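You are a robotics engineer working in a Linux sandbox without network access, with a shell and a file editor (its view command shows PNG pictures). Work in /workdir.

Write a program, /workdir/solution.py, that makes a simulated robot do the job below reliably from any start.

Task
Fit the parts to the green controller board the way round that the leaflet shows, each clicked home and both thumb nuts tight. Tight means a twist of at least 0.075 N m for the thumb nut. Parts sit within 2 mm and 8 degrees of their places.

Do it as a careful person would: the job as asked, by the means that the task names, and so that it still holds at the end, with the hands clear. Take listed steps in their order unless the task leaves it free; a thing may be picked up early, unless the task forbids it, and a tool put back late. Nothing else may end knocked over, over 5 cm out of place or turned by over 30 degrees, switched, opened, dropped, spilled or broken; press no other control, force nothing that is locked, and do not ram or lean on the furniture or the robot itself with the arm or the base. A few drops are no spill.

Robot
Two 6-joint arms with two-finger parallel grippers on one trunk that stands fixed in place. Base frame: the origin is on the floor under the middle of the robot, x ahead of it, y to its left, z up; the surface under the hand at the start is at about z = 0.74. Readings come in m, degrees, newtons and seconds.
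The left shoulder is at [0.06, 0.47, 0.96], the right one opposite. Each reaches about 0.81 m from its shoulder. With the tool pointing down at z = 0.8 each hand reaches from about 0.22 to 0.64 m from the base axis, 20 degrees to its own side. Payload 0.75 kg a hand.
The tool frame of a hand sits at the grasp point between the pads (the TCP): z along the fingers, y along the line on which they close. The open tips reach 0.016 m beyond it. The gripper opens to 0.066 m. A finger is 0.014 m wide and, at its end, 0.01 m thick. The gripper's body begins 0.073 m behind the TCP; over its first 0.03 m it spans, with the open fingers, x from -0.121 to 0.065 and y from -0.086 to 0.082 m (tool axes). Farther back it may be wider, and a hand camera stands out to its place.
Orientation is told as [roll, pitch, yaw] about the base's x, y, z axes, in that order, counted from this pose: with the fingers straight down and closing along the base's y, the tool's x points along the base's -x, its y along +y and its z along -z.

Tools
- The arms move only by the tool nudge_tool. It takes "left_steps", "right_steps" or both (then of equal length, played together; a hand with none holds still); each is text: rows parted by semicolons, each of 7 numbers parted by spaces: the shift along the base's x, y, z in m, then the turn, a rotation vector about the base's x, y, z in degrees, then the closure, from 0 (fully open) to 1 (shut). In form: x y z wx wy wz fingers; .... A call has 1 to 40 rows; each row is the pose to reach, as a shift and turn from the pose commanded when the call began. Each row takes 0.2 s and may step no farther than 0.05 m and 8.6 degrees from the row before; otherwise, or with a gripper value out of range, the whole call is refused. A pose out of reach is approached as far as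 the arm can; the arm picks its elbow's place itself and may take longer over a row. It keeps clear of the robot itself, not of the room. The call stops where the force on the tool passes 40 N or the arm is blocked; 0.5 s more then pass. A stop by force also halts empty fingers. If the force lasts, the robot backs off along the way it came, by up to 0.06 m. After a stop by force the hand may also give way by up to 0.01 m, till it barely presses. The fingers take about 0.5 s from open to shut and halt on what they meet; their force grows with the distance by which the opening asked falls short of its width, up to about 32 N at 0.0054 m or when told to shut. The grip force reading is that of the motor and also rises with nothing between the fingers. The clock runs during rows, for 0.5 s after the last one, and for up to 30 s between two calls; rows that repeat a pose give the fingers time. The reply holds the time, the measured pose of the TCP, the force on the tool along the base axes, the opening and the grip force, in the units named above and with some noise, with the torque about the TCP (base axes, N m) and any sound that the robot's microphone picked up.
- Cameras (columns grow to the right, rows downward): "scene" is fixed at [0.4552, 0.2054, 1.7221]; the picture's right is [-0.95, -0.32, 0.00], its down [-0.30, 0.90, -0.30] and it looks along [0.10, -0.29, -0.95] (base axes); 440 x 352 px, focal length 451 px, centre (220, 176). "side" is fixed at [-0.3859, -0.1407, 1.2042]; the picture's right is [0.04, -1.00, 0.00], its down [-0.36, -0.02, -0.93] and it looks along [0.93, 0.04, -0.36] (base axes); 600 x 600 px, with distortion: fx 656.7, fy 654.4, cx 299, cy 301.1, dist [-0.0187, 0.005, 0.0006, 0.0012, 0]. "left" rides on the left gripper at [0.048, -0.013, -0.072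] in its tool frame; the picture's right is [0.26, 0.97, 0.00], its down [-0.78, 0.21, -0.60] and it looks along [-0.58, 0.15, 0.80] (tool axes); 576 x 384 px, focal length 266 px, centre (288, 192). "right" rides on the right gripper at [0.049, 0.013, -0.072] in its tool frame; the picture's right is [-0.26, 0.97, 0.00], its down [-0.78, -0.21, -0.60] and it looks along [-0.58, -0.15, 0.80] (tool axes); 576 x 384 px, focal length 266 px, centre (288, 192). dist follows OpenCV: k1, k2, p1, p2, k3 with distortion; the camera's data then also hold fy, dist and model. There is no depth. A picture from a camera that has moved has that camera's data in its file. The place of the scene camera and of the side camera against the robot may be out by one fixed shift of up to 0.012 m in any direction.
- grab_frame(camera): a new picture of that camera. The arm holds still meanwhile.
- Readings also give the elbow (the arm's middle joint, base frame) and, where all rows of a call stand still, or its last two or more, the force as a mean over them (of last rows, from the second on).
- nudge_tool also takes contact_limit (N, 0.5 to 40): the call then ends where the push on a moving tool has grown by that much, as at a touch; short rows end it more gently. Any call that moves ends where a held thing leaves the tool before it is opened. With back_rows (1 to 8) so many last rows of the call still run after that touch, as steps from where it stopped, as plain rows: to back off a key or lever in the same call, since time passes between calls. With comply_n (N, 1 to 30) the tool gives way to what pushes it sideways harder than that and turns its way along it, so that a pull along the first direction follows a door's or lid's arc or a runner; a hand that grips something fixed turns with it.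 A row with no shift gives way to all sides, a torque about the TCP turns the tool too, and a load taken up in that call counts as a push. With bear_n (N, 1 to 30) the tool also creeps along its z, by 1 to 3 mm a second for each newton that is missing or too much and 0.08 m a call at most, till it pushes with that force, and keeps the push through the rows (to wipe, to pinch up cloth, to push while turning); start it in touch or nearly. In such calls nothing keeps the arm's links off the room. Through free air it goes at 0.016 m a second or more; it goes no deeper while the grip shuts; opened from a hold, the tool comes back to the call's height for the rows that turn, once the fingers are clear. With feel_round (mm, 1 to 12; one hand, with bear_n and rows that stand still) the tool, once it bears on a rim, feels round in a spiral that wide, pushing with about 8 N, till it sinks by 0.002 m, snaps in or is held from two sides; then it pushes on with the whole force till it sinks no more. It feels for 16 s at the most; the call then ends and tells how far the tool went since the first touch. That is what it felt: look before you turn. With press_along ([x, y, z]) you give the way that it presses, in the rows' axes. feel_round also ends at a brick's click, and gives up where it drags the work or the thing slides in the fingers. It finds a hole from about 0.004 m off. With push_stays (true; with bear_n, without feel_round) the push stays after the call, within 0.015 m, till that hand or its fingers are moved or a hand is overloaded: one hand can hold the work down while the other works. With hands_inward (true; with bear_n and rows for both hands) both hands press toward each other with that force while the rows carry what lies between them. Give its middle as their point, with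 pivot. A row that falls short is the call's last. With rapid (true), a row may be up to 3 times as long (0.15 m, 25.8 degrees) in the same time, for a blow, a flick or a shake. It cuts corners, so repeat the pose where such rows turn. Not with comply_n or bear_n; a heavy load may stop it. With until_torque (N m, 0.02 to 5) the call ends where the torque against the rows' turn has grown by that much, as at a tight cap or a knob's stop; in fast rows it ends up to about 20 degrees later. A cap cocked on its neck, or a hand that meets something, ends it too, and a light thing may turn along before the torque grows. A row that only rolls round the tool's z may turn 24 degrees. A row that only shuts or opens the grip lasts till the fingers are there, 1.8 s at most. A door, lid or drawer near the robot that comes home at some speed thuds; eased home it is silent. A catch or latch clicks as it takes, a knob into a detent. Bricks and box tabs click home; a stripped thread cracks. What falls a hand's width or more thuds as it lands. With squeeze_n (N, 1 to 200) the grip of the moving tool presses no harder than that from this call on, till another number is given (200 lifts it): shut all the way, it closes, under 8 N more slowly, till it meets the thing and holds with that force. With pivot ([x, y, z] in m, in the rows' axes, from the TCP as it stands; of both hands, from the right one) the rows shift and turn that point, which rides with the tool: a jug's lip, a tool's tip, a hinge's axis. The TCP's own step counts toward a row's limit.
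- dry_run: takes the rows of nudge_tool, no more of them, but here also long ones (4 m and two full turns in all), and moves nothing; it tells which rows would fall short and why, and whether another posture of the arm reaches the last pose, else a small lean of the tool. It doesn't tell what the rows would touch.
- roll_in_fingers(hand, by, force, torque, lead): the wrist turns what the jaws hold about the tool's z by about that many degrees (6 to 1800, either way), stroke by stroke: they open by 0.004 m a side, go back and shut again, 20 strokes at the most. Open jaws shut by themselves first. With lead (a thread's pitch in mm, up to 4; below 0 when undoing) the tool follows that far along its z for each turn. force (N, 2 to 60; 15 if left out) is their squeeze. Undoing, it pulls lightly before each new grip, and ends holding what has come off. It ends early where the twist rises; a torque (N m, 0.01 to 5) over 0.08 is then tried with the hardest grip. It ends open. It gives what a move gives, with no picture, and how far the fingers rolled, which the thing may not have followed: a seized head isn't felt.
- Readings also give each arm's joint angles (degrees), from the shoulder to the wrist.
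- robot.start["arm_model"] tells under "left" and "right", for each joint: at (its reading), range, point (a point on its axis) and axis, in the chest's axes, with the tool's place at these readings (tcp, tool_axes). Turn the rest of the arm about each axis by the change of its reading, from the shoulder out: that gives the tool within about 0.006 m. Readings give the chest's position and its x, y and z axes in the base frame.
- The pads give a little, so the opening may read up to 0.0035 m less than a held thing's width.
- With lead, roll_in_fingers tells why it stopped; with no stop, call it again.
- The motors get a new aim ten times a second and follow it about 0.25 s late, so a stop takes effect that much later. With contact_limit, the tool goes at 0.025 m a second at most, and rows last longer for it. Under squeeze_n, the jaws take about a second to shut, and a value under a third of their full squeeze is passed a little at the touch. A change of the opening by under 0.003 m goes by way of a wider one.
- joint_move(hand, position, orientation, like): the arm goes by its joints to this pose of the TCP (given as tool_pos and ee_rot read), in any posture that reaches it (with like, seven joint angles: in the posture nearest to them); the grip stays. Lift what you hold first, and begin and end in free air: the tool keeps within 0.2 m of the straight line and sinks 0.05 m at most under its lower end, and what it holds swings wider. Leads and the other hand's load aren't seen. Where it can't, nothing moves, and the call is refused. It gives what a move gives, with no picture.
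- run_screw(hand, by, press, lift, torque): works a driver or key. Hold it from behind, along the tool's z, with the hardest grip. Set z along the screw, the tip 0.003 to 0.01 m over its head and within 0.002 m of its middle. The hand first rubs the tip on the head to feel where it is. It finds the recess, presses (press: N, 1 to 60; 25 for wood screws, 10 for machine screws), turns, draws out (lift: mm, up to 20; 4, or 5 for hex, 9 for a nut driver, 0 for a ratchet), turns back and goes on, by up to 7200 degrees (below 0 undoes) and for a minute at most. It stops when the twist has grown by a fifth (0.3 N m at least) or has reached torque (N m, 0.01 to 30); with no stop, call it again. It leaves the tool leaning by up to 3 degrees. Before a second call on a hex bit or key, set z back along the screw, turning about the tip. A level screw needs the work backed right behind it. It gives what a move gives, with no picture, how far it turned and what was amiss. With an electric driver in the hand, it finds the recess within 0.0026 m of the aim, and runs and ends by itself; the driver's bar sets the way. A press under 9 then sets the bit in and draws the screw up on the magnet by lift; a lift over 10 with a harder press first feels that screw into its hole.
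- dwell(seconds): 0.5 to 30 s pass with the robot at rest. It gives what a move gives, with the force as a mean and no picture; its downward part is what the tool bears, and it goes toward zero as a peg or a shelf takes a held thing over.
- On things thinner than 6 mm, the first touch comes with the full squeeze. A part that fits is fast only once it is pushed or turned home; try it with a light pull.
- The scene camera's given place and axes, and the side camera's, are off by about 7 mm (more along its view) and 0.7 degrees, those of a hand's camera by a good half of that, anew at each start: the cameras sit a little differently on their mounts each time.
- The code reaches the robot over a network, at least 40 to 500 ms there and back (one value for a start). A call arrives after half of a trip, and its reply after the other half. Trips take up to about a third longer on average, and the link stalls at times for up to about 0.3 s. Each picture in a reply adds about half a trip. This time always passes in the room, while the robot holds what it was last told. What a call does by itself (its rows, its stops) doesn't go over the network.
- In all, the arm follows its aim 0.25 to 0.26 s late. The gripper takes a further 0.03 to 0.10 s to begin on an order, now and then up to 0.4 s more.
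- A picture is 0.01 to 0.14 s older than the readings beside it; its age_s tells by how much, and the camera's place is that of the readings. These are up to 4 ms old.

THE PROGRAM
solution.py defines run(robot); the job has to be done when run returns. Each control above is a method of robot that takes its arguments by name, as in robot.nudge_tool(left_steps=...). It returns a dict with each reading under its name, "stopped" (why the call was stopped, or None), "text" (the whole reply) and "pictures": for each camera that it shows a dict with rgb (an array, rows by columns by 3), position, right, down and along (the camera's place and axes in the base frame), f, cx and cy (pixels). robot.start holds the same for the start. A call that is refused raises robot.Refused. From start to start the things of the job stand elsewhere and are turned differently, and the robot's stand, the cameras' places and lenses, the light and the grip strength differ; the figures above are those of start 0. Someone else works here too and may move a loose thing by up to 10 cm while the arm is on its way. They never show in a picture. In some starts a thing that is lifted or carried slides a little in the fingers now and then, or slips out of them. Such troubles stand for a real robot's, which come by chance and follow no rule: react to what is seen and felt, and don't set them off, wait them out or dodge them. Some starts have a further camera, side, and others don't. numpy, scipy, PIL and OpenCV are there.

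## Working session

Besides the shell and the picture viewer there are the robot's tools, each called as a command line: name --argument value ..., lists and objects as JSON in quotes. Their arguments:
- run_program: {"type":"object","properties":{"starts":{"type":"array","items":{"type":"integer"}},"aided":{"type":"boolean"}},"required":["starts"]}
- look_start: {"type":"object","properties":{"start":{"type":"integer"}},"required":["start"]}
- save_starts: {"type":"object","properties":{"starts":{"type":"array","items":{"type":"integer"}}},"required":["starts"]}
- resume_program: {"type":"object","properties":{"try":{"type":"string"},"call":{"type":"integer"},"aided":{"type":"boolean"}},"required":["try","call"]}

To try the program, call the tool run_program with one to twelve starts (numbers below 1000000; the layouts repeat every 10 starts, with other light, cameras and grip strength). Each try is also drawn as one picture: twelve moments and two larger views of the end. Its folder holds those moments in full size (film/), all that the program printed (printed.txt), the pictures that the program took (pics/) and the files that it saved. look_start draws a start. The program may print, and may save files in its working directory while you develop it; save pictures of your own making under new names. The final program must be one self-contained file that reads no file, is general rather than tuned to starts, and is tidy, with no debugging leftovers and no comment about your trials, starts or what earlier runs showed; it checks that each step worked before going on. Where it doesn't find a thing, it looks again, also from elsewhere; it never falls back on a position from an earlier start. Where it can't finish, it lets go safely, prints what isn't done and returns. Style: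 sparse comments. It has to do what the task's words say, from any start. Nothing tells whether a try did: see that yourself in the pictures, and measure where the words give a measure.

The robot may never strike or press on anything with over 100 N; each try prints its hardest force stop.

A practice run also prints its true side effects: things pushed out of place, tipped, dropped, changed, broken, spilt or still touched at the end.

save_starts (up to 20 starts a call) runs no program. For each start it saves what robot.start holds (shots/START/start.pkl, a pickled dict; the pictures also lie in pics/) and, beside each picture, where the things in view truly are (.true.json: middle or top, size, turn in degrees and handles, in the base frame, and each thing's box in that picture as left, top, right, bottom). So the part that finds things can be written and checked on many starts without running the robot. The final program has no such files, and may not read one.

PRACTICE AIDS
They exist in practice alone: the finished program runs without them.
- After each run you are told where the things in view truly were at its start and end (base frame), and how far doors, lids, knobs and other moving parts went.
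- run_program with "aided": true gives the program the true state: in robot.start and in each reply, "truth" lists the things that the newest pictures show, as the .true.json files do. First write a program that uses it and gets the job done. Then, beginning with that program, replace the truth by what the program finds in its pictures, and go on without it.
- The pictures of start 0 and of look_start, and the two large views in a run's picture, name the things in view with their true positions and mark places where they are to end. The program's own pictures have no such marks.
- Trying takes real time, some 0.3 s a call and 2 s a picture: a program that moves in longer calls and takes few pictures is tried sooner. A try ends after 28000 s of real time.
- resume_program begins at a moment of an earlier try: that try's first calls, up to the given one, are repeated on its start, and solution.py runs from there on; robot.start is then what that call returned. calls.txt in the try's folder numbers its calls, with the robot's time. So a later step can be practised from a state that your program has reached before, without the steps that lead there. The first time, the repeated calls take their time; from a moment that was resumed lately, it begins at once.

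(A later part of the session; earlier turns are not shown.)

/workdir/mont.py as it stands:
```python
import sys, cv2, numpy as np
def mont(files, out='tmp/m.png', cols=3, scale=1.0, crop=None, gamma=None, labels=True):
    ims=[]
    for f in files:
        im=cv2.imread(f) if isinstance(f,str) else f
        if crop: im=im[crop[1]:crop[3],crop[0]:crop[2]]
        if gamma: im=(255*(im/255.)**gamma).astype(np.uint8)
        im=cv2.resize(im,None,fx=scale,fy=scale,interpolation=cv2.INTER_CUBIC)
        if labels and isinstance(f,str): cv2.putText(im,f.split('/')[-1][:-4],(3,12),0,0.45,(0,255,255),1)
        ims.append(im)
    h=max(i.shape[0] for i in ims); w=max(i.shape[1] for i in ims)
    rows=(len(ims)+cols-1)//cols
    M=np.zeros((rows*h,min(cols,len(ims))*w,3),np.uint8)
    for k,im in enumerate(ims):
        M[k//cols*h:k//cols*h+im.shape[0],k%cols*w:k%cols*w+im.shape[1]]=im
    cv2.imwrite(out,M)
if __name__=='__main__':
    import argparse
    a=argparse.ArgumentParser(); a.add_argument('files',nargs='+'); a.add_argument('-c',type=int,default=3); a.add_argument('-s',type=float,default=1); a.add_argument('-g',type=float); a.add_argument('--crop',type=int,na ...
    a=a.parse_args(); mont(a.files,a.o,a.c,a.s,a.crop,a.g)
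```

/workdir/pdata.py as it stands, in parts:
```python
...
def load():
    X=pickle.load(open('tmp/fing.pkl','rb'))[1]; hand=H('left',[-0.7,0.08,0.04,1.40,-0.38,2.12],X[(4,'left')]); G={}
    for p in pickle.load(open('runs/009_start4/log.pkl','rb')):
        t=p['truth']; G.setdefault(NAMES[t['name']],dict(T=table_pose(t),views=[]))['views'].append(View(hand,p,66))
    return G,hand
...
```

```bash
cd /workdir; cat src/view.py src/board.py
```

```text
from shapes import *

FOCAL, MIDDLE, SIZE = 266.5, np.array([287.5, 191.5]), (576, 384)
MOUNT = {'left': twist([48.3, -12.75, -72.8, -31.18, -23.97, 72.42]),
         'right': twist([48.3, 12.75, -72.8, -25.72, -33.35, 100.78])}


def project(camera, points):
    p = apply(inv(camera), points)
    return p[..., :2] / np.maximum(p[..., 2:], 1e-3) * FOCAL + MIDDLE


def rays(camera, pixels):
    flat = (np.asarray(pixels, float) - MIDDLE) / FOCAL
    return flat @ camera[:3, :2].T + camera[:3, 2]


def on_level(camera, pixels, z):
    d = rays(camera, pixels)
    return camera[:3, 3] + d * (z - camera[2, 3]) / d[..., 2:]


def sample(image, pixels, border=cv2.BORDER_REPLICATE):
    grid = np.clip(pixels, -1e4, 1e4).astype(np.float32)
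    if grid.ndim == 2:
        return sample(image, grid[None], border)[0]
    return cv2.remap(image, grid, None, cv2.INTER_LINEAR, borderMode=border)


def blur(image, sigma):
    return cv2.GaussianBlur(image, (0, 0), sigma)


def across(runs):
    return runs[..., ::-1] * (1, -1) / (norm(runs, axis=-1, keepdims=True) + 1e-9)


class View:
    """A hand camera's picture, with the joint readings at the time."""

    def __init__(self, hand, picture, width):
        self.hand, self.width, self.rgb = hand, width, picture['rgb']
        axes = np.array([picture['right'], picture['down'], picture['along']]).T
        camera = pose(Rotation.from_matrix(axes).as_matrix(), np.array(picture['position']) * 1000)
        self.joints = inverse(hand.side, camera @ inv(MOUNT[hand.side]))

    @property
    def tool(self):
        return forward(self.hand.side, self.joints + self.hand.offsets)

    @property
    def camera(self):
        return self.tool @ self.hand.mount

    def image(self):
        return self.rgb.astype(np.float32)

    def clear(self):
        """1 where the fingers don't hide the scene."""
        mask = np.ones(self.rgb.shape[:2], np.uint8)
        for sign in (1, -1):
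            corners = project(self.hand.mount, finger(sign, self.width, 70)[0])
            cv2.fillConvexPoly(mask, cv2.convexHull(corners.astype(np.int32)), 0)
        return cv2.erode(mask, np.ones((7, 7))).astype(np.float32)


def visible_edges(shape, camera, blocker=None):
    """Edge points seen from a camera (given in the shape's frame), with the faces on either side."""
    eye = camera[:3, 3]
    sight = shape.points - eye
    aside = np.cross(sight, shape.runs)
    aside *= 0.03 / (norm(aside, axis=1, keepdims=True) + 1e-9)
    both = np.vstack([sight + aside, sight - aside])
    faces, depth = (a.reshape(2, -1) for a in shape.trace(eye, both))
    seen = (faces[0] != faces[1]) & (depth.min(0) > 0.995)
    hidden = np.zeros(len(seen), bool)
    if blocker is not None:
        behind = blocker[0].trace(apply(blocker[1], eye), sight @ blocker[1][:3, :3].T)[1]
        seen &= behind > 0.985
    points = shape.points[seen]
    pixels = project(camera, points)
    runs = project(camera, points + shape.runs[seen]) - pixels
    normals = across(runs)
    normals *= np.sign(((project(camera, points + aside[seen]) - pixels) * normals).sum(1))[:, None]
    return points, pixels, normals, norm(runs, axis=1), faces[:, seen]


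def face_colours(shape, camera, image, usable):
    """The colour that each face shows in the picture; small faces keep their nominal colour."""
    corners = project(camera, shape.corners)
    low, high = np.clip(corners.min(0), 0, SIZE), np.clip(corners.max(0), 0, SIZE)
    pixels = np.stack(np.meshgrid(*np.linspace(low, high, 40).T), -1).reshape(-1, 2)
    faces = shape.trace(camera[:3, 3], rays(camera, pixels))[0]
    faces[sample(usable, pixels, cv2.BORDER_CONSTANT) < 1] = -1
    values = sample(image, pixels)
    on = faces >= 0
    gain = np.median(values[on].sum(1) / shape.colours[faces[on]].sum(1)) if on.any() else 100.0
    colours = shape.colours * gain
    area = np.prod(high - low) / len(pixels)
    for face in np.unique(faces[on]):
        trust = 1 / (1 + 15 / (area * (faces == face).sum() + 1e-6))
        colours[face] += trust * (np.median(values[faces == face], 0) - colours[face])
    return colours, gain


def edge_offsets(shape, camera, image, usable, reach, blocker=None):
    """How far, in pixels along its normal, the picture shows each edge point from its place."""
    points, pixels, normals, lengths, faces = visible_edges(shape, camera, blocker)
    if len(points) < 8:
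        return points, normals, np.zeros(len(points)), np.zeros(len(points))
    colours, gain = face_colours(shape, camera, image, usable)
    sides = [np.where(face[:, None] < 0, sample(image, pixels + normals * sign * (reach + 2)), colours[face])
             for face, sign in zip(faces, (1, -1))]
    step = sides[0] - sides[1]
    contrast = norm(step, axis=1) + 1e-6
    t = np.linspace(-2.5 * reach, 2.5 * reach, 21)
    profile = sample(image, pixels[:, None] + normals[:, None] * t[:, None])
    rise = np.einsum('ntc,nc->nt', np.diff(profile, axis=1), step / contrast[:, None]).clip(0)
    t = (t[1:] + t[:-1]) / 2
    rise *= np.exp(-0.5 * (t / reach) ** 2)
    mass = rise.sum(1) + 1e-6
    strength = np.minimum(mass, contrast)
    weights = lengths * strength / (strength + 0.15 * gain + 3) * sample(usable, pixels, cv2.BORDER_CONSTANT)
    return points, normals, rise @ t / mass, weights


def fit_pose(shape, start, sights, frame, spread, reaches=(3, 3, 2, 2, 1.5, 1.5, 1, 1, 1), blocker=None):
    """Refine a pose on (camera, image, usable) sights; it may move about frame by about spread."""
    x = np.zeros(6)
    prior = np.diag(1 / np.array(spread, float) ** 2)

    def moved(x):
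        return frame @ twist(x) @ inv(frame) @ start

    for reach in reaches:
        H, g, T = prior.copy(), -prior @ x, moved(x)
        for camera, image, usable in sights:
            points, normals, offsets, weights = edge_offsets(
                shape, inv(T) @ camera, image, usable, reach, blocker and (blocker, T))
            pixels = project(camera, apply(T, points))
            J = np.array([((project(camera, apply(moved(x + d), points)) - pixels) * normals).sum(1) / 0.01
                          for d in np.eye(6) * 0.01]).T
            weights = weights * 150 / (weights.sum() + 20)
            H += J.T @ (J * weights[:, None])
            g += J.T @ (weights * offsets * 1.5)
        x += np.linalg.solve(H, g)
    return moved(x)
from view import *

# The board's frame: origin in the middle of its top, x to the right and y to the back, as on the leaflet.
TABLE, BOARD_TOP = 740.0, 763.0
OUTLINES = [(-84, 47, 24.6, 20.6), (-44, 47, 24.6, 20.6), (-4, 47, 24.6, 20.6), (42, 47, 35.65, 21.7),
            (88, 47, 35.65, 21.7), (-72, 2, 49.8, 23.65), (-16, 2, 27.6, 21.6), (62, -2, 83.6, 37.6)]
VIAS = np.array([pair.split(',') for pair in """
    -98.1,33.9 -97.8,-14.1 -97.7,-50.5 -96.8,20.9 -95.0,-37.9 -94.0,20.4 -88.1,-27.9 -85.9,-25.0
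    -83.6,-13.9 -83.0,35.9 -74.0,17.0 -69.1,-45.7 -68.8,27.9 -68.8,37.5 -64.9,26.6 -64.7,-15.8
    -61.2,-41.8 -60.2,-47.5 -56.6,-41.1 -55.7,-36.6 -55.5,-50.8 -54.6,20.7 -54.3,-34.1 -54.1,-16.9
    -52.3,-48.0 -51.7,-56.1 -51.5,-14.5 -50.8,25.1 -50.5,24.0 -46.6,-15.4 -45.1,27.3 -44.5,19.6
    -43.2,-21.2 -36.8,25.5 -35.3,-23.4 -34.5,-14.4 -33.1,-3.4 -32.6,-28.0 -31.4,-7.8 -29.8,-35.7
    -26.5,-40.8 -26.1,24.1 -24.9,-49.7 -24.1,-36.4 -23.5,53.8 -20.8,-24.4 -20.2,-29.6 -20.2,14.7
    -20.0,-33.8 -17.9,-44.2 -17.0,-55.0 -14.3,30.7 -13.9,-53.3 -12.7,-19.7 -12.1,26.1 -11.7,-37.9
    -9.7,-43.7 -9.1,16.3 -8.7,-32.9 -6.0,22.1 -2.6,14.3 -2.2,-23.8 -1.6,-25.9 1.0,-49.2 2.6,27.1
    4.1,-2.5 4.2,6.1 5.2,-13.5 7.3,-37.1 8.4,-22.7 8.4,34.2 9.8,-15.5 11.0,47.6 12.1,66.2 14.6,37.8
    14.8,-27.9 15.2,3.6 15.5,-15.8 16.8,-0.3 17.2,-17.3 18.0,13.4 18.3,-37.6 18.3,-19.6 18.9,-33.3
    19.7,-28.7 21.4,-35.2 22.9,18.2 24.6,-32.7 35.6,-37.6 36.5,-44.4 41.5,-48.5 45.9,26.3 53.5,-39.4
    55.7,-41.0 60.0,-29.2 60.1,29.6 61.1,63.2 61.4,48.2 62.8,33.7 64.3,-27.6 66.8,-21.7 66.9,65.9
    67.9,43.5 70.1,28.8 70.1,25.4 71.7,27.9 75.2,-32.2 81.5,-33.8 84.4,-34.2 86.1,-32.6 97.2,28.1
    99.7,-48.2
    """.split()], float)
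CELL = 0.5
BOARD_GRID = np.dstack([*np.meshgrid(np.arange(-120, 120, CELL), np.arange(-80, 80, CELL)), np.zeros((320, 480))])


def board_print():
    x, y = BOARD_GRID[..., 0], BOARD_GRID[..., 1]
    marks = np.zeros(x.shape)
    for a, b, length, width in OUTLINES:
        off = np.maximum(np.abs(x - a) - length / 2, np.abs(y - b) - width / 2)
        marks += np.exp(-0.5 * (off / 0.45) ** 2)
    for a, b in VIAS:
        marks += np.exp(-0.5 * ((x - a) ** 2 + (y - b) ** 2) / 0.6 ** 2)
    return marks.clip(0, 1).astype(np.float32)


BOARD_PRINT = board_print()


def bright_marks(view, camera):
    """The picture laid onto the board's plane, reduced to its small bright marks."""
    pixels = project(camera, BOARD_GRID)
    flat = sample(view.image(), pixels, cv2.BORDER_CONSTANT)
    ground = cv2.morphologyEx(flat, cv2.MORPH_OPEN, np.ones((9, 9)))
    marks = (flat - ground)[..., 0] / (blur(ground[..., 1], 4) + 20)
    clear = cv2.erode(sample(view.clear(), pixels, cv2.BORDER_CONSTANT), np.ones((5, 5)))
    return marks / np.sqrt(1 + marks ** 2) * clear


def match_patches(view, camera, half, reach, soft):
    """Board points, the pixels where they show, and how firmly in each direction."""
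    seen, wanted = blur(bright_marks(view, camera), soft), blur(BOARD_PRINT, soft)
    seen = np.pad(seen, reach)
    points, found, firmness = [], [], []
    for row in np.linspace(half + 20, 300 - half, 280 // half - 1).astype(int):
        for col in np.linspace(half + 20, 460 - half, 440 // half - 1).astype(int):
            patch = wanted[row - half:row + half, col - half:col + half]
            around = seen[row - half:row + half + 2 * reach, col - half:col + half + 2 * reach]
            if patch.sum() < 15 or around.max() < 0.05:
                continue
            score = cv2.matchTemplate(around, patch, cv2.TM_CCOEFF_NORMED)
            _, best, _, (j, i) = cv2.minMaxLoc(score[1:-1, 1:-1])
            s = score[i:i + 3, j:j + 3]
            if best < 0.45 or best < s.max() - 0.01:
                continue
            slope = np.array([s[1, 2] - s[1, 0], s[2, 1] - s[0, 1]]) / 2
            mixed = (s[0, 2] + s[2, 0] - s[0, 0] - s[2, 2]) / 4
            curve, axes = np.linalg.eigh([[2 * best - s[1, 0] - s[1, 2], mixed],
                                          [mixed, 2 * best - s[0, 1] - s[2, 1]]])
            curve = curve.clip(0)
            shift = np.array([j, i]) + 1 - reach + (axes @ (slope @ axes / (curve + 0.002))).clip(-1, 1)
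            weight = patch / patch.sum()
            middle = np.tensordot(weight, BOARD_GRID[row - half:row + half, col - half:col + half], 2)
            points.append(middle[:2])
            found.append(middle + np.r_[shift * CELL, 0])
            firmness.append((axes * np.sqrt(curve * 8) * best ** 2 * soft ** 0.5).T)
    if len(points) < 5:
        return None
    return np.array(points), project(camera, found), np.array(firmness)


def mark_errors(camera, marks):
    points, pixels, firmness = marks
    return np.einsum('nij,nj->ni', firmness, on_level(camera, pixels, 0)[:, :2] - points)


def fit_camera(camera, marks, doubt, noise):
    spread = np.array([1, 1, 1, 0.3, 0.3, 0.3]) * doubt
    x = np.zeros(6)
    for scale in (4 * noise, noise, noise):
        weights = 1 / np.hypot(1, norm(mark_errors(camera @ twist(x), marks), axis=1, keepdims=True) / scale)
        x = least_squares(lambda x: np.r_[(mark_errors(camera @ twist(x), marks) * weights / noise).ravel(),
                                          x / spread], x, method='lm', x_scale=1.0).x
    return camera @ twist(x)


def register(view, board, doubt):
    """The camera's pose in the board's frame and the marks that fix it, or None."""
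    camera = inv(board) @ view.camera
    stages = [(50, 24, 2.5), (36, 10, 1.5), (24, 5, 0.8), (24, 3, 0.6)]
    for half, reach, soft in stages[0 if doubt > 5 else 1 if doubt > 1.5 else 2:]:
        marks = match_patches(view, camera, half, reach, soft)
        if marks is None:
            return None
        camera = fit_camera(camera, marks, doubt, 0.25 * soft)
    good = norm(mark_errors(camera, marks), axis=1) < 0.25
    if good.sum() < max(8, 0.6 * len(good)):
        return None
    return camera, tuple(part[good] for part in marks)


def finger_lines(mount, width):
    """Pixels along the outlines of the open fingers, with their outward normals."""
    pixels, normals = [], []
    for sign in (1, -1):
        near, far = np.array([8.18, sign * width / 2, 15.56]), np.array([-1.52, sign * width / 2, 15.56])
        back, rising = near + (0, sign * 2.24, 0), np.array([0.2, sign * 0.44, -1])
        inner = np.array([-0.36, sign * 0.1, -1])
        for a, b, outward, count in ((back + 2 * rising, back + 26 * rising, sign, 14),
                                     (0.75 * near + 0.25 * far, 0.25 * near + 0.75 * far, -sign, 4),
                                     (far + 3 * inner, far + 50 * inner, -sign, 24)):
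            pixels.append(project(mount, np.linspace(a, b, count)))
            normals.append(np.tile(outward * across(pixels[-1][-1] - pixels[-1][0]), (count, 1)))
    return np.vstack(pixels), np.vstack(normals)


def remount(side, x):
    return pose(rotation(x[3:]) @ MOUNT[side][:3, :3], MOUNT[side][:3, 3] + x[:3])


def find_fingers(hand, views):
    """Find where the camera sits on its mount from the outlines of the open fingers."""
    greys = [view.image().mean(2) for view in views]
    width = np.mean([view.width for view in views])
    brightest = np.log(blur(np.max(greys, 0), 1.5) + 15)

    def contrast(shift, gap):
        pixels, normals = finger_lines(shifted(MOUNT[hand.side], shift), width)
        return (sample(brightest, pixels + gap * normals) - sample(brightest, pixels - gap * normals)).mean()

    shift = np.zeros(3)
    for step, count in ((2.5, 4), (1.0, 2)):
        trials = shift + step * (np.indices([2 * count + 1] * 3).reshape(3, -1).T - count)
        shift = max(trials, key=lambda trial: contrast(trial, 2 * step))
    hand.mount_shift = np.r_[shift, 0, 0, 0]
    for reach in (7, 5):
        pixels, normals = finger_lines(hand.mount, width)
        t = np.arange(-reach, reach + 0.1, 0.5)
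        profile = np.array([sample(grey, pixels[:, None] + normals[:, None] * t[:, None]) for grey in greys])
        dark, light = profile[..., :3].mean(-1), profile[..., -3:].mean(-1)
        share = ((profile - dark[..., None]) / (light - dark + 1e-6)[..., None]).clip(0, 1)
        offsets = np.ma.array(-0.5 * (share - 0.5).sum(-1),
                              mask=(light < 2 * dark + 20) | (profile[..., -6:].std(-1) > 0.1 * light))
        offsets = np.ma.median(offsets, 0)
        hand.outline = (width, pixels + normals * offsets.filled(0)[:, None], ~np.ma.getmaskarray(offsets))
        calibrate(hand)
    return hand.outline[2].sum() > 40 and np.median(np.abs(finger_errors(hand, hand.mount))) < 0.5


def finger_errors(hand, mount):
    width, found, good = hand.outline
    pixels, normals = finger_lines(mount, width)
    return ((found - pixels) * normals).sum(1)[good]


def calibrate(hand, board=None, move_board=False):
    """Fit the joints' zero errors and the camera's mount to all that the hand has seen."""
    def placed(x):
        return shifted(board, x[12:15]) @ pose(rz(x[15]))

    def errors(x):
        mount = remount(hand.side, x[6:12])
        parts = [finger_errors(hand, mount) / 0.6, x[:6] / (0.1 if move_board else 1, 0.5, 0.5, 3, 3, 3),
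                 x[6:12] / (4, 4, 4, 0.25, 0.25, 0.25)]
        for joints, marks in hand.sightings:
            camera = inv(placed(x)) @ forward(hand.side, joints + x[:6]) @ mount
            parts.append(mark_errors(camera, marks).ravel() * 20 / np.sqrt(len(marks[0]) + 10))
        if move_board:
            return np.concatenate(parts + [x[12:] / 100, [(placed(x)[2, 3] - BOARD_TOP) / BOARD_Z_DOUBT]])
        return np.concatenate(parts + [x[12:] * 1000])

    x = least_squares(errors, np.r_[hand.offsets, hand.mount_shift, np.zeros(4)], loss='soft_l1', max_nfev=40,
                      x_scale='jac').x
    hand.offsets, hand.mount_shift = x[:6], x[6:12]
    return placed(x) if move_board else board


BOARD_Z_DOUBT = 0.2
```

```bash
cd /workdir; cat xh.py; cat solution.py; cat sh2.py; cat pdata.py
```

```text
"""experimental hand"""
import sys,pickle; sys.path.insert(0,'/workdir/src')
from geometry import *
np.set_printoptions(precision=2,suppress=True,linewidth=200)
def rpy_of(R): return Rotation.from_matrix(R[:3,:3]@DOWN).as_euler('xyz',degrees=True)
def campose(pic):
    R=Rotation.from_matrix(np.stack([pic['right'],pic['down'],pic['along']],1)).as_matrix(); return pose(R,pic['position']*1000)
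HE={s:pose(Rotation.from_matrix([[.256*-k,-.7756,-.5769],[.9667,-.2054*k,-.1527*k],[0,-.5968,.8024]]).as_matrix(),[48.2,12.75*k,-72.8]) for s,k in (('left',-1),('right',1))}
class Hand:
    def __init__(s,robot,side,dq=np.zeros(6),log=None):
        s.r,s.side,s.dq=robot,side,np.array(dq,float); s.last=robot.start; s.cmd=s.read(); s.g=0.; s.log=[] if log is None else log; s.trace=[]
        s.lag=np.array([[-.15,.2,-.3,-.3,-.3,-.3],[.15,2.5,.8,.3,.3,.3]])
    def read(s): return pose(Rotation.from_euler('xyz',s.last[s.side+'_ee_rot'],degrees=True).as_matrix()@DOWN,np.array(s.last[s.side+'_tool_pos'])*1000)
    def q(s): return inverse(s.side,s.read())
    def qc(s): return inverse(s.side,s.cmd)
    def tool(s): return forward(s.side,s.q()+s.dq)
    def force(s): return np.array(s.last.get(s.side+'_mean force',s.last[s.side+'_force']))
    def note(s,tag=''):
        s.trace.append(dict(tag=tag,t=s.last['clock'],q=s.q(),qc=s.qc(),T=s.tool(),f=s.force(),tq=s.last[s.side+'_ft_torque'],w=s.last[s.side+'_gripper_width']*1000,gf=s.last[s.side+'_finger_force'],stopped=s.last['stopped'],text=s.last['text'],keys=list(s.last)))
    def send(s,poses,g=None,tag='',**kw):
        g=s.g if g is None else g
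        while poses:
            part,poses=poses[:40],poses[40:]
            t=';'.join(' '.join('%.5f'%v for v in [*((T[:3,3]-s.cmd[:3,3])/1000),*rotvec(T@inv(s.cmd)),g]) for T in part)
            s.last=s.r.nudge_tool(**{s.side+'_steps':t},**kw); s.cmd=part[-1]; s.g=g
            if s.last['stopped']: s.cmd=s.read(); s.note(tag); return s.last
        s.note(tag); return s.last
    def joints_to(s,qs,step=45,turn=8,**kw):
        rows=[]; a=s.qc()
        for b in qs:
            fine=[forward(s.side,a+(b-a)*k/10) for k in range(11)]
            n=int(np.ceil(max(max(norm(U[:3,3]-T[:3,3])/step,norm(rotvec(U@inv(T)))/turn) for T,U in zip(fine,fine[1:]))*10+1e-6))
            rows+=[forward(s.side,a+(b-a)*k/n) for k in range(1,n+1)]; a=b
        return s.send(rows,**kw)
    def want(s,T): 
        q=inverse(s.side,T); return q-s.dq
    def jump(s,T):
        U=forward(s.side,s.want(T)); s.last=s.r.joint_move(hand=s.side,position=list(U[:3,3]/1000),orientation=list(rpy_of(U))); s.cmd=U; s.note('jump')
    def comp(s,target,tol=0.04):
        q=s.q(); d=target-q; qc=s.qc()
        return np.where(d>tol,target-s.lag[0],np.where(d<-tol,target-s.lag[1],qc))
    def learn(s,q0):
        q=s.q(); e=q-s.qc()
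        for j in range(6):
            if abs(q[j]-q0[j])>0.2:
                k=int(q[j]<q0[j]); s.lag[k,j]+=0.5*(e[j]-s.lag[k,j])
    def step(s,T,step=25,**kw):
        q0=s.q(); r=s.joints_to([s.comp(s.want(T))],step=step,**kw)
        if not r['stopped']: s.learn(q0)
        s.trace[-1]['target']=T
        return r
    def line(s,T,step=25,**kw):
        A=s.tool(); n=max(1,int(np.ceil(norm(T[:3,3]-A[:3,3])/20))); w=rotvec(T@inv(A))
        way=[s.want(pose(rotation(w*k/n)@A[:3,:3],A[:3,3]+(T[:3,3]-A[:3,3])*k/n)) for k in range(n+1)]
        qs=[b-np.where(b>a,s.lag[0],s.lag[1])*(np.abs(b-a)>0.02) for a,b in zip(way,way[1:])]
        r=s.joints_to(qs,step=step,**kw); s.trace[-1]['target']=T; return r
    def travel(s,T,z=850,**kw):
        A=s.tool(); up=lifted(A,max(0,z-A[2,3])); over=lifted(T,max(25,z-T[2,3]))
        s.joints_to([s.want(lifted(up,12)),s.want(lifted(over,12))]); return s.line(T,**kw)
    def grip(s,g,n=4,**kw): return s.send([s.cmd]*n,g=g,tag='grip',**kw)
    def snap(s,tag='',**extra):
        pic=dict(s.r.grab_frame(camera=s.side)['pictures'][s.side]); pic.update(tag=tag,cam=s.side,q=s.q(),w=s.last[s.side+'_gripper_width']*1000,**extra); s.log.append(pic); return pic
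def err(H,T):
    A=H.tool(); return np.r_[A[:3,3]-T[:3,3],rotvec(A@inv(T))]
import sys; sys.path.insert(0,'/workdir')
from xh import *
def parts(robot,A,B):
    seen=set()
    B.jump(tool_pose([300,-350,1000],30))
    A.jump(tool_pose([380,380,950],0))
    spot=np.array([350,10,900.])
    def present(tag):
        A.travel(tool_pose(spot,-55),z=900); 
        B.line(tool_pose(spot+[-34,-66,10],58,90),step=45)
        for dy in (0,-60,-120,70):
            A.joints_to([A.want(tool_pose(spot,-55+dy))]); B.snap(tag,other=A.q(),ow=A.last['left_gripper_width']*1000)
        B.line(tool_pose(spot+[-60,-120,20],58,90),step=45)
    B.jump(tool_pose(spot+[-60,-120,20],58,90))
    for t in robot.start['truth']:
        if 'size' not in t or t['size'][0]>0.1 or t['name'] in seen: continue
        c=np.array(t['centre'])*1000; v=c-SHOULDER['left']
        if np.hypot(*v[:2])>570: continue
        seen.add(t['name']); az=heading(v)
        yaw=az+(t['yaw']-az+90)%180-90
        h=t['size'][2]*1000; c[2]=740+max(h*0.6,10)+9
        T=tool_pose(c,yaw); w=t['size'][1]*1000
        A.travel(lifted(T,30)); A.snap(t['name']+' above')
        A.grip(1-(w+20)/66); A.step(lifted(T,12)); A.step(lifted(T,5)); A.step(T); A.snap(t['name']+' before')
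        A.grip(1.0); A.snap(t['name']+' shut'); A.line(lifted(T,80)); A.snap(t['name']+' held')
        print(t['name'],'w',A.trace[-1]['w'],A.trace[-1]['gf'])
        present(t['name']+' side')
        A.travel(lifted(T,12),z=900); A.step(lifted(T,5)); A.step(lifted(T,1)); A.grip(1-(w+20)/66); A.line(lifted(T,60)); A.grip(0)
def fine(robot,A,B):
    s=1 if A.side=='left' else -1
    B.jump(tool_pose([250,-520*s,1000],0))
    A.jump(tool_pose([330,330*s,950],0))
    rng=np.random.default_rng(int(robot.start['left_tool_pos'][0]*1e4))
    for g in (0,0.25,0.5,0.75,1,0):
        A.grip(g); A.snap('fingers')
    for k in range(14):
        r=rng.uniform(300,580); a=-s*rng.uniform(35,70) 
        p=SHOULDER[A.side]+rz(a)@[r,0,0]; p[2]=830; T=tool_pose(p,a+rng.uniform(-60,60))
        A.travel(T,z=870); A.trace[-1]['tag']='arrive'
        for j in range(1,9): A.step(lifted(T,-3*j),tag='down')
        for j in range(3): A.step(lifted(T,-24),tag='stay')
def run(robot):
    log=[]; start4=abs(robot.start['left_tool_pos'][1]-0.4545)<0.002
    left=robot.start['left_tool_pos'][1]>0.2
    A=Hand(robot,'left' if left else 'right',[0.15,0.08,0.04,1.40,-0.38,2.12] if start4 else np.zeros(6),log); B=Hand(robot,'right' if left else 'left',log=log)
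    try: (parts if start4 else fine)(robot,A,B)
    finally: pickle.dump(dict(log=log,A=A.trace,B=B.trace),open('log.pkl','wb'))
import sys,pickle,cv2,numpy as np,argparse
from mont import mont
a=argparse.ArgumentParser(); a.add_argument('f'); a.add_argument('idx',nargs='*'); a.add_argument('-c',type=int,default=3); a.add_argument('-s',type=float,default=1); a.add_argument('-g',type=float); a.add_argument('--crop',type=int,nargs=4); a.add_argument('-r',action='store_true'); a.add_argument('-l',action='store_true')
a=a.parse_args()
L=pickle.load(open(a.f if a.f.endswith('pkl') else f'runs/{a.f}/log.pkl','rb'))['log']
if a.l: print(' '.join(f"{i}:{p['tag']}" for i,p in enumerate(L))); sys.exit()
idx=[]
for t in a.idx: idx+=[int(t)] if t.lstrip('-').isdigit() else [i for i,p in enumerate(L) if all(w in p['tag'] for w in t.split('+'))]
ims=[]
for i in idx:
    im=L[i]['rgb']; im=(cv2.imdecode(im,1) if im.ndim==1 else im)[:,:,::-1].copy()
    if a.crop: im=im[a.crop[1]:a.crop[3],a.crop[0]:a.crop[2]].copy()
    if a.r: im=im[::-1,::-1].copy()
    if a.g: im=(255*(im/255.)**a.g).astype(np.uint8)
    im=cv2.resize(im,None,fx=a.s,fy=a.s,interpolation=cv2.INTER_CUBIC)
    cv2.putText(im,f"{i} {L[i]['tag']}",(3,12),0,0.45,(0,255,255),1)
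    ims.append(im)
mont(ims,cols=a.c)
"""all part views with a first pose guess: list of dict(name, T (cam<-part guess), image, usable, held)"""
import sys,pickle,json; sys.path.insert(0,'/workdir/src')
from view import *
from mont import mont
np.set_printoptions(precision=2,suppress=True,linewidth=200)
NAMES={'driver module':'driver','plug-in relay':'relay','processor module':'processor','radio module':'radio','display module':'display','thumb nut':'nut','wide terminal block':'wide terminal','narrow terminal block':'narrow terminal','cartridge fuse':'fuse','push-on knob':'knob'}
class H:
    def __init__(s,side,off,d): s.side=side; s.offsets=np.array(off,float); s.mount=pose(rotation(d[3:])@MOUNT[side][:3,:3],MOUNT[side][:3,3]+d[:3])
def overlay(shape,camera,rgb,size=300,g=0.6,blocker=None,label='',zoom=1.15,draw=True):
    c=project(camera,shape.centre); half=shape.radius*zoom*FOCAL/apply(inv(camera),shape.centre)[2]; s=size/2/half
    M=np.array([[-s,0,size/2+s*c[0]],[0,-s,size/2+s*c[1]]])
    im=cv2.warpAffine(rgb[:,:,::-1],M,(size,size),flags=cv2.INTER_CUBIC); im=(255*(im/max(50,np.percentile(im,99))).clip(0,1)**g).astype(np.uint8).copy()
    if draw:
        pts,px,n,l,f=visible_edges(shape,camera,blocker)
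        for u,v,w in zip(px,n,l):
            d=np.array([v[1],-v[0]])*w*0.22; a,b=[np.round((M@np.r_[p,1])*16).astype(int) for p in (u-d,u+d)]; cv2.line(im,tuple(a),tuple(b),(0,255,255),1,cv2.LINE_AA,4)
    cv2.putText(im,label,(3,12),0,0.42,(0,0,255),1); return im
def table_pose(t):
    sh=SHAPES[NAMES[t['name']]]; R=rz(t['yaw']); p=np.array(t['centre'])*1000-R@sh.centre; p[2]=740; return pose(R,p)
def load():
    X=pickle.load(open('tmp/fing.pkl','rb'))[1]; hand=H('left',[-0.7,0.08,0.04,1.40,-0.38,2.12],X[(4,'left')]); G={}
    for p in pickle.load(open('runs/009_start4/log.pkl','rb')):
        t=p['truth']; G.setdefault(NAMES[t['name']],dict(T=table_pose(t),views=[]))['views'].append(View(hand,p,66))
    return G,hand
if __name__=='__main__':
    G,hand=load(); ims=[]
    for name in sys.argv[1:]:
        name=[k for k in SHAPES if k.startswith(name)][0]; sh=SHAPES[name]; g=G[name]; F=pose(None,apply(g['T'],sh.centre))
        S=[(v.camera,blur(v.image(),0.6),v.clear()) for v in g['views']]
        for j in range(5):
            if j>=len(S): ims.append(np.zeros((9,9,3),np.uint8)); continue
            T=fit_pose(sh,g['T'],[S[j]],F,(5,5,1,1,1,10)); d=untwist(inv(g['T'])@T)
            ims.append(overlay(sh,inv(T)@S[j][0],g['views'][j].rgb,330,label=str(d.round(1))))
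    mont(ims,cols=5)
```

```bash
cd /workdir; cat mont.py; ls shots/3 shots/3/pics; python - <<'E'
import cv2
from mont import mont
ims=[]
for s in (0,3,4,6):
    im=cv2.imread(f'shots/{s}/pics/000_scene.png'); ims.append(cv2.resize(im,None,fx=1.8,fy=1.8,interpolation=cv2.INTER_CUBIC))
mont(ims,cols=2)
E
cat shots/3/pics/000_scene.true.json | head -c 1500
```

```text
import sys, cv2, numpy as np
def mont(files, out='tmp/m.png', cols=3, scale=1.0, crop=None, gamma=None, labels=True):
    ims=[]
    for f in files:
        im=cv2.imread(f) if isinstance(f,str) else f
        if crop: im=im[crop[1]:crop[3],crop[0]:crop[2]]
        if gamma: im=(255*(im/255.)**gamma).astype(np.uint8)
        im=cv2.resize(im,None,fx=scale,fy=scale,interpolation=cv2.INTER_CUBIC)
        if labels and isinstance(f,str): cv2.putText(im,f.split('/')[-1][:-4],(3,12),0,0.45,(0,255,255),1)
        ims.append(im)
    h=max(i.shape[0] for i in ims); w=max(i.shape[1] for i in ims)
    rows=(len(ims)+cols-1)//cols
    M=np.zeros((rows*h,min(cols,len(ims))*w,3),np.uint8)
    for k,im in enumerate(ims):
        M[k//cols*h:k//cols*h+im.shape[0],k%cols*w:k%cols*w+im.shape[1]]=im
    cv2.imwrite(out,M)
if __name__=='__main__':
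    import argparse
    a=argparse.ArgumentParser(); a.add_argument('files',nargs='+'); a.add_argument('-c',type=int,default=3); a.add_argument('-s',type=float,default=1); a.add_argument('-g',type=float); a.add_argument('--crop',type=int,nargs=4); a.add_argument('-o',default='tmp/m.png')
    a=a.parse_args(); mont(a.files,a.o,a.c,a.s,a.crop,a.g)
shots/3:
pics
start.pkl

shots/3/pics:
000_left.json
000_left.png
000_left.true.json
000_right.json
000_right.png
000_right.true.json
000_scene.json
000_scene.png
000_scene.true.json
000_side.json
000_side.png
000_side.true.json
{"time_s": 0.0, "things": [{"name": "driver module", "centre": [0.516, 0.002, 0.751], "size": [0.021, 0.016, 0.022], "yaw": -172.0, "tilt": 0, "foot_top_z": [0.74, 0.762], "box": [279, 215, 288, 225]}, {"name": "driver module", "centre": [0.365, -0.158, 0.751], "size": [0.021, 0.016, 0.022], "yaw": 116.0, "tilt": 0, "foot_top_z": [0.74, 0.762], "box": [198, 194, 207, 203]}, {"name": "driver module", "centre": [0.51, 0.122, 0.751], "size": [0.021, 0.016, 0.022], "yaw": -176.0, "tilt": 0, "foot_top_z": [0.74, 0.762], "box": [318, 191, 327, 201]}, {"name": "plug-in relay", "centre": [0.31, -0.084, 0.755], "size": [0.028, 0.013, 0.031], "yaw": -23.0, "tilt": 0, "foot_top_z": [0.74, 0.771], "box": [214, 160, 220, 173]}, {"name": "plug-in relay", "centre": [0.193, -0.32, 0.755], "size": [0.028, 0.013, 0.031], "yaw": -32.0, "tilt": 0, "foot_top_z": [0.74, 0.771], "box": [112, 165, 121, 176]}, {"name": "processor module", "centre": [0.651, -0.075, 0.747], "size": [0.046, 0.019, 0.014], "yaw": 86.0, "tilt": 0, "foot_top_z": [0.74, 0.754], "box": [275, 274, 294, 288]}, {"name": "radio module", "centre": [0.274, -0.293, 0.751], "size": [0.022, 0.017, 0.023], "yaw": -55.0, "tilt": 0, "foot_top_z": [0.74, 0.763], "box":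 [136, 188, 145, 198]}, {"name": "wide terminal block", "centre": [0.345, -0.254, 0.751], "size": [0.02, 0.015, 0.023], "yaw": -11.0, "tilt": 0, "foot_top_z": [0.74, 0.763], "box": [162, 205, 170, 214]}, {"name": "narrow terminal block", "centre": [0.303, -0.171, 0.751], "s
```

View /workdir/tmp/m.png

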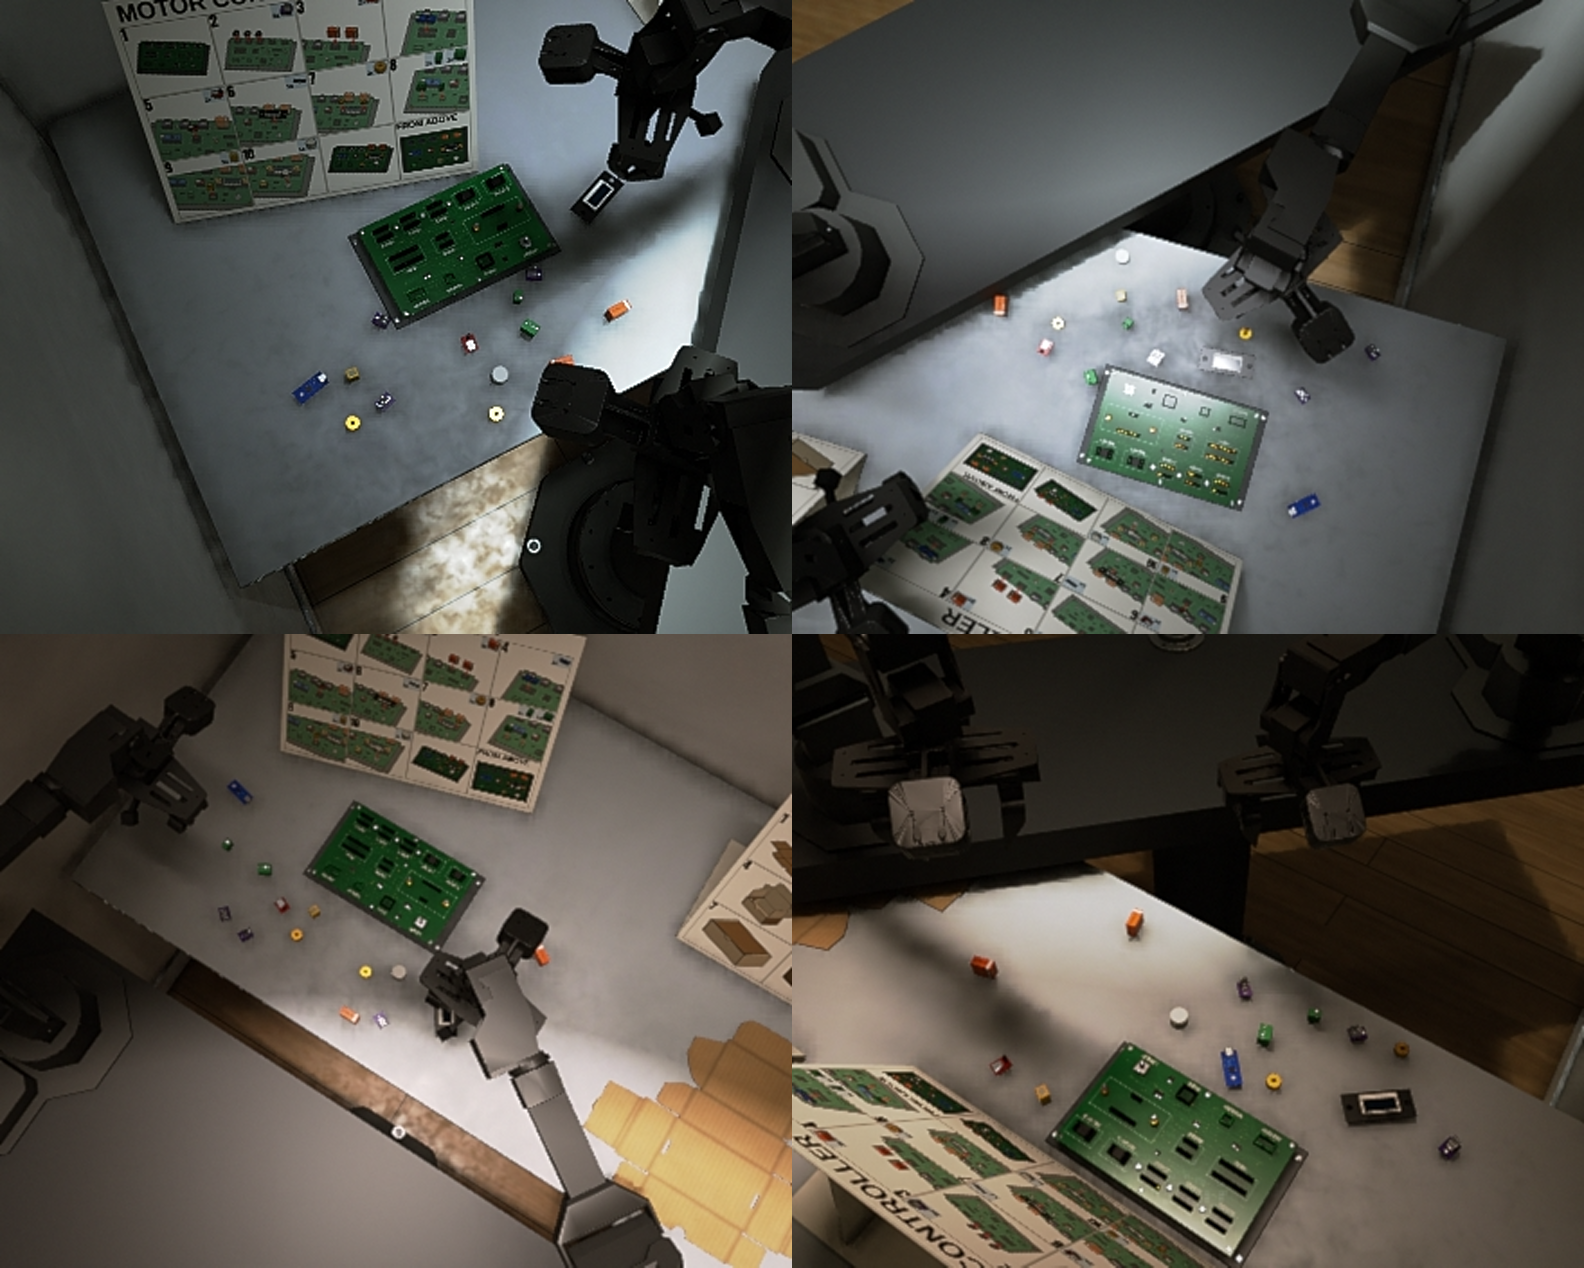

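```bash
cd /workdir; python - <<'E'
import json,glob
names={}
for s in range(10):
    for c in ('scene','side','left','right'):
        try: T=json.load(open(f'shots/{s}/pics/000_{c}.true.json'))['things']
        except FileNotFoundError: continue
        for t in T:
            names.setdefault(t['name'],set()).add(s)
            if t.get('size',[1])[0]>0.1 and c=='scene': print(s,{k:v for k,v in t.items() if k not in('box',)})
print({k:len(v) for k,v in names.items()})
E
cat dev.py | head -60
```

```text
0 {'name': 'controller leaflet', 'centre': [0.743, -0.322, 0.873], 'size': [0.42, 0.193, 0.265], 'yaw': -151.0, 'tilt': 0, 'foot_top_z': [0.74, 1.005]}
1 {'name': 'controller leaflet', 'centre': [0.597, -0.4, 0.873], 'size': [0.42, 0.193, 0.265], 'yaw': -133.0, 'tilt': 0, 'foot_top_z': [0.74, 1.005]}
2 {'name': 'controller leaflet', 'centre': [0.589, -0.477, 0.873], 'size': [0.42, 0.193, 0.265], 'yaw': -141.0, 'tilt': 0, 'foot_top_z': [0.74, 1.005]}
3 {'name': 'controller leaflet', 'centre': [0.563, -0.387, 0.873], 'size': [0.42, 0.193, 0.265], 'yaw': -144.0, 'tilt': 0, 'foot_top_z': [0.74, 1.005]}
3 {'name': 'mailer leaflet', 'centre': [0.204, -0.809, 0.873], 'size': [0.42, 0.193, 0.265], 'yaw': -135.0, 'tilt': 0, 'foot_top_z': [0.74, 1.005]}
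4 {'name': 'brown mailer left inner wall', 'centre': [0.385, -0.264, 0.741], 'handles': [[0.385, -0.245, 0.741]], 'moves': 'turns', 'axis': [1.0, 0.0, 0.0], 'pivot': [0.385, -0.289, 0.741], 'now': -0.0, 'shut_open': [90.0, 0.0]}
4 {'name': 'brown mailer left wall top', 'centre': [0.385, -0.293, 0.741], 'moves': 'turns', 'axis': [1.0, 0.0, 0.0], 'pivot': [0.385, -0.296, 0.741], 'now': -0.0, 'shut_open': [90.0, 0.0]}
5 {'name': 'brown mailer left inner wall', 'centre': [0.385, -0.264, 0.741], 'handles': [[0.385, -0.245, 0.741]], 'moves': 'turns', 'axis': [1.0, 0.0, 0.0], 'pivot': [0.385, -0.289, 0.741], 'now': -0.0, 'shut_open': [90.0, 0.0]}
5 {'name': 'brown mailer left wall top', 'centre': [0.385, -0.293, 0.741], 'moves': 'turns', 'axis': [1.0, 0.0, 0.0], 'pivot': [0.385, -0.296, 0.741], 'now': -0.0, 'shut_open': [90.0, 0.0]}
6 {'name': 'controller leaflet', 'centre': [0.644, -0.352, 0.873], 'size': [0.42, 0.193, 0.265], 'yaw': -134.0, 'tilt': 0, 'foot_top_z': [0.74, 1.005]}
6 {'name': 'brown mailer left inner wall', 'centre': [0.156, -0.388, 0.741], 'handles': [[0.169, -0.375, 0.741]], 'moves': 'turns', 'axis': [0.71, -0.71, 0.0], 'pivot': [0.138, -0.406, 0.741], 'now': -0.0, 'shut_open': [90.0, 0.0]}
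7 {'name': 'brown mailer left inner wall', 'centre': [0.385, -0.263, 0.741], 'handles': [[0.385, -0.245, 0.741]], 'moves': 'turns', 'axis': [1.0, 0.0, 0.0], 'pivot': [0.385, -0.289, 0.741], 'now': -0.0, 'shut_open': [90.0, 0.0]}
7 {'name': 'brown mailer left wall top', 'centre': [0.385, -0.292, 0.741], 'moves': 'turns', 'axis': [1.0, 0.0, 0.0], 'pivot': [0.385, -0.296, 0.741], 'now': -0.0, 'shut_open': [90.0, 0.0]}
8 {'name': 'controller leaflet', 'centre': [0.593, -0.444, 0.873], 'size': [0.42, 0.193, 0.265], 'yaw': -151.0, 'tilt': 0, 'foot_top_z': [0.74, 1.005]}
9 {'name': 'controller leaflet', 'centre': [0.705, -0.347, 0.873], 'size': [0.42, 0.193, 0.265], 'yaw': -138.0, 'tilt': 0, 'foot_top_z': [0.74, 1.005]}
{'driver module': 10, 'plug-in relay': 10, 'processor module': 10, 'radio module': 10, 'wide terminal block': 10, 'narrow terminal block': 10, 'cartridge fuse': 10, 'display module': 10, 'thumb nut': 10, 'push-on knob': 10, 'controller leaflet': 7, 'mailer leaflet': 1, 'brown mailer left inner wall': 4, 'brown mailer left wall top': 3}
import os, sys, time, pickle, json
import numpy as np, cv2
from scipy.spatial.transform import Rotation as Rot

R0 = np.diag([-1., 1., -1.])
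def rot_of(rpy): return Rot.from_euler('xyz', rpy, degrees=True).as_matrix() @ R0
def rpy_of(R): return Rot.from_matrix(R @ R0).as_euler('xyz', degrees=True)
def rz(a): return Rot.from_euler('z', a, degrees=True).as_matrix()
def ry(a): return Rot.from_euler('y', a, degrees=True).as_matrix()
def rx(a): return Rot.from_euler('x', a, degrees=True).as_matrix()
def tool(yaw, lean=0., roll=0.):
    return rz(yaw) @ ry(-lean) @ rx(roll) @ R0

class Arm:
    def __init__(s, robot, name):
        s.r, s.n = robot, name
        s.last = robot.start
        s.p = np.array(robot.start[name+'_tool_pos']); s.R = rot_of(robot.start[name+'_ee_rot'])
        s.g = 0. if robot.start[name+'_gripper_width']>0.06 else 1.
        s.log = []
    def rows(s, p, R, g, step=0.04, turn=8.):
        d = np.array(p) - s.p; w = Rot.from_matrix(R @ s.R.T).as_rotvec(degrees=True)
        n = int(max(1, np.ceil(np.linalg.norm(d)/step), np.ceil(np.linalg.norm(w)/turn)))
        return ';'.join(' '.join('%.5f' % v for v in [*(d*k/n), *(w*k/n), g]) for k in range(1, n+1))
    def go(s, p=None, R=None, g=None, step=0.04, hold=0, **kw):
        p = s.p if p is None else np.array(p, float); R = s.R if R is None else R; g = s.g if g is None else g
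        t = s.rows(p, R, g, step)
        t += (';' + t.split(';')[-1]) * hold
        r = s.r.nudge_tool(**{s.n+'_steps': t}, **kw)
        s.p, s.R, s.g, s.last = p, R, g, r
        if r['stopped']: print('STOP', r['stopped'])
        return r
    def pos(s): return np.array(s.last[s.n+'_tool_pos'])
    def rot(s): return rot_of(s.last[s.n+'_ee_rot'])
    def snap(s, tag='', cam=None):
        cam = cam or s.n
        r = s.r.grab_frame(camera=cam)
        pic = dict(r['pictures'][cam]); pic['tag'] = tag; pic['cam'] = cam
        pic['read'] = {k: v for k, v in s.last.items() if k not in ('pictures', 'text', 'arm_model')}
        pic['cmd'] = (s.p.copy(), s.R.copy(), s.g)
        s.log.append(pic)
        return pic
    def save(s, name='log.pkl'):
        pickle.dump(s.log, open(name, 'wb'))

def rays(pic, uv):
    uv = np.asarray(uv, float)
    x = (uv[..., 0]-pic['cx'])/pic['f']; y = (uv[..., 1]-pic['cy'])/pic.get('fy', pic['f'])
    return x[..., None]*pic['right'] + y[..., None]*pic['down'] + pic['along']
def onplane(pic, uv, z):
    d = rays(pic, uv); t = (z-pic['position'][2])/d[..., 2]
    return pic['position'] + t[..., None]*d
def project(pic, P):
    d = np.asarray(P)-pic['position']; z = d@pic['along']
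    return np.stack([pic['cx']+pic['f']*(d@pic['right'])/z, pic['cy']+pic.get('fy', pic['f'])*(d@pic['down'])/z], -1)
def ortho(pic, z, x0, x1, y0, y1, res):
    xs = np.arange(x1, x0, -res); ys = np.arange(y1, y0, -res)
    X, Y = np.meshgrid(xs, ys, indexing='ij')
    uv = project(pic, np.stack([X, Y, np.full_like(X, z)], -1)).astype(np.float32)
    return cv2.remap(pic['rgb'], uv[..., 0], uv[..., 1], cv2.INTER_CUBIC)
```

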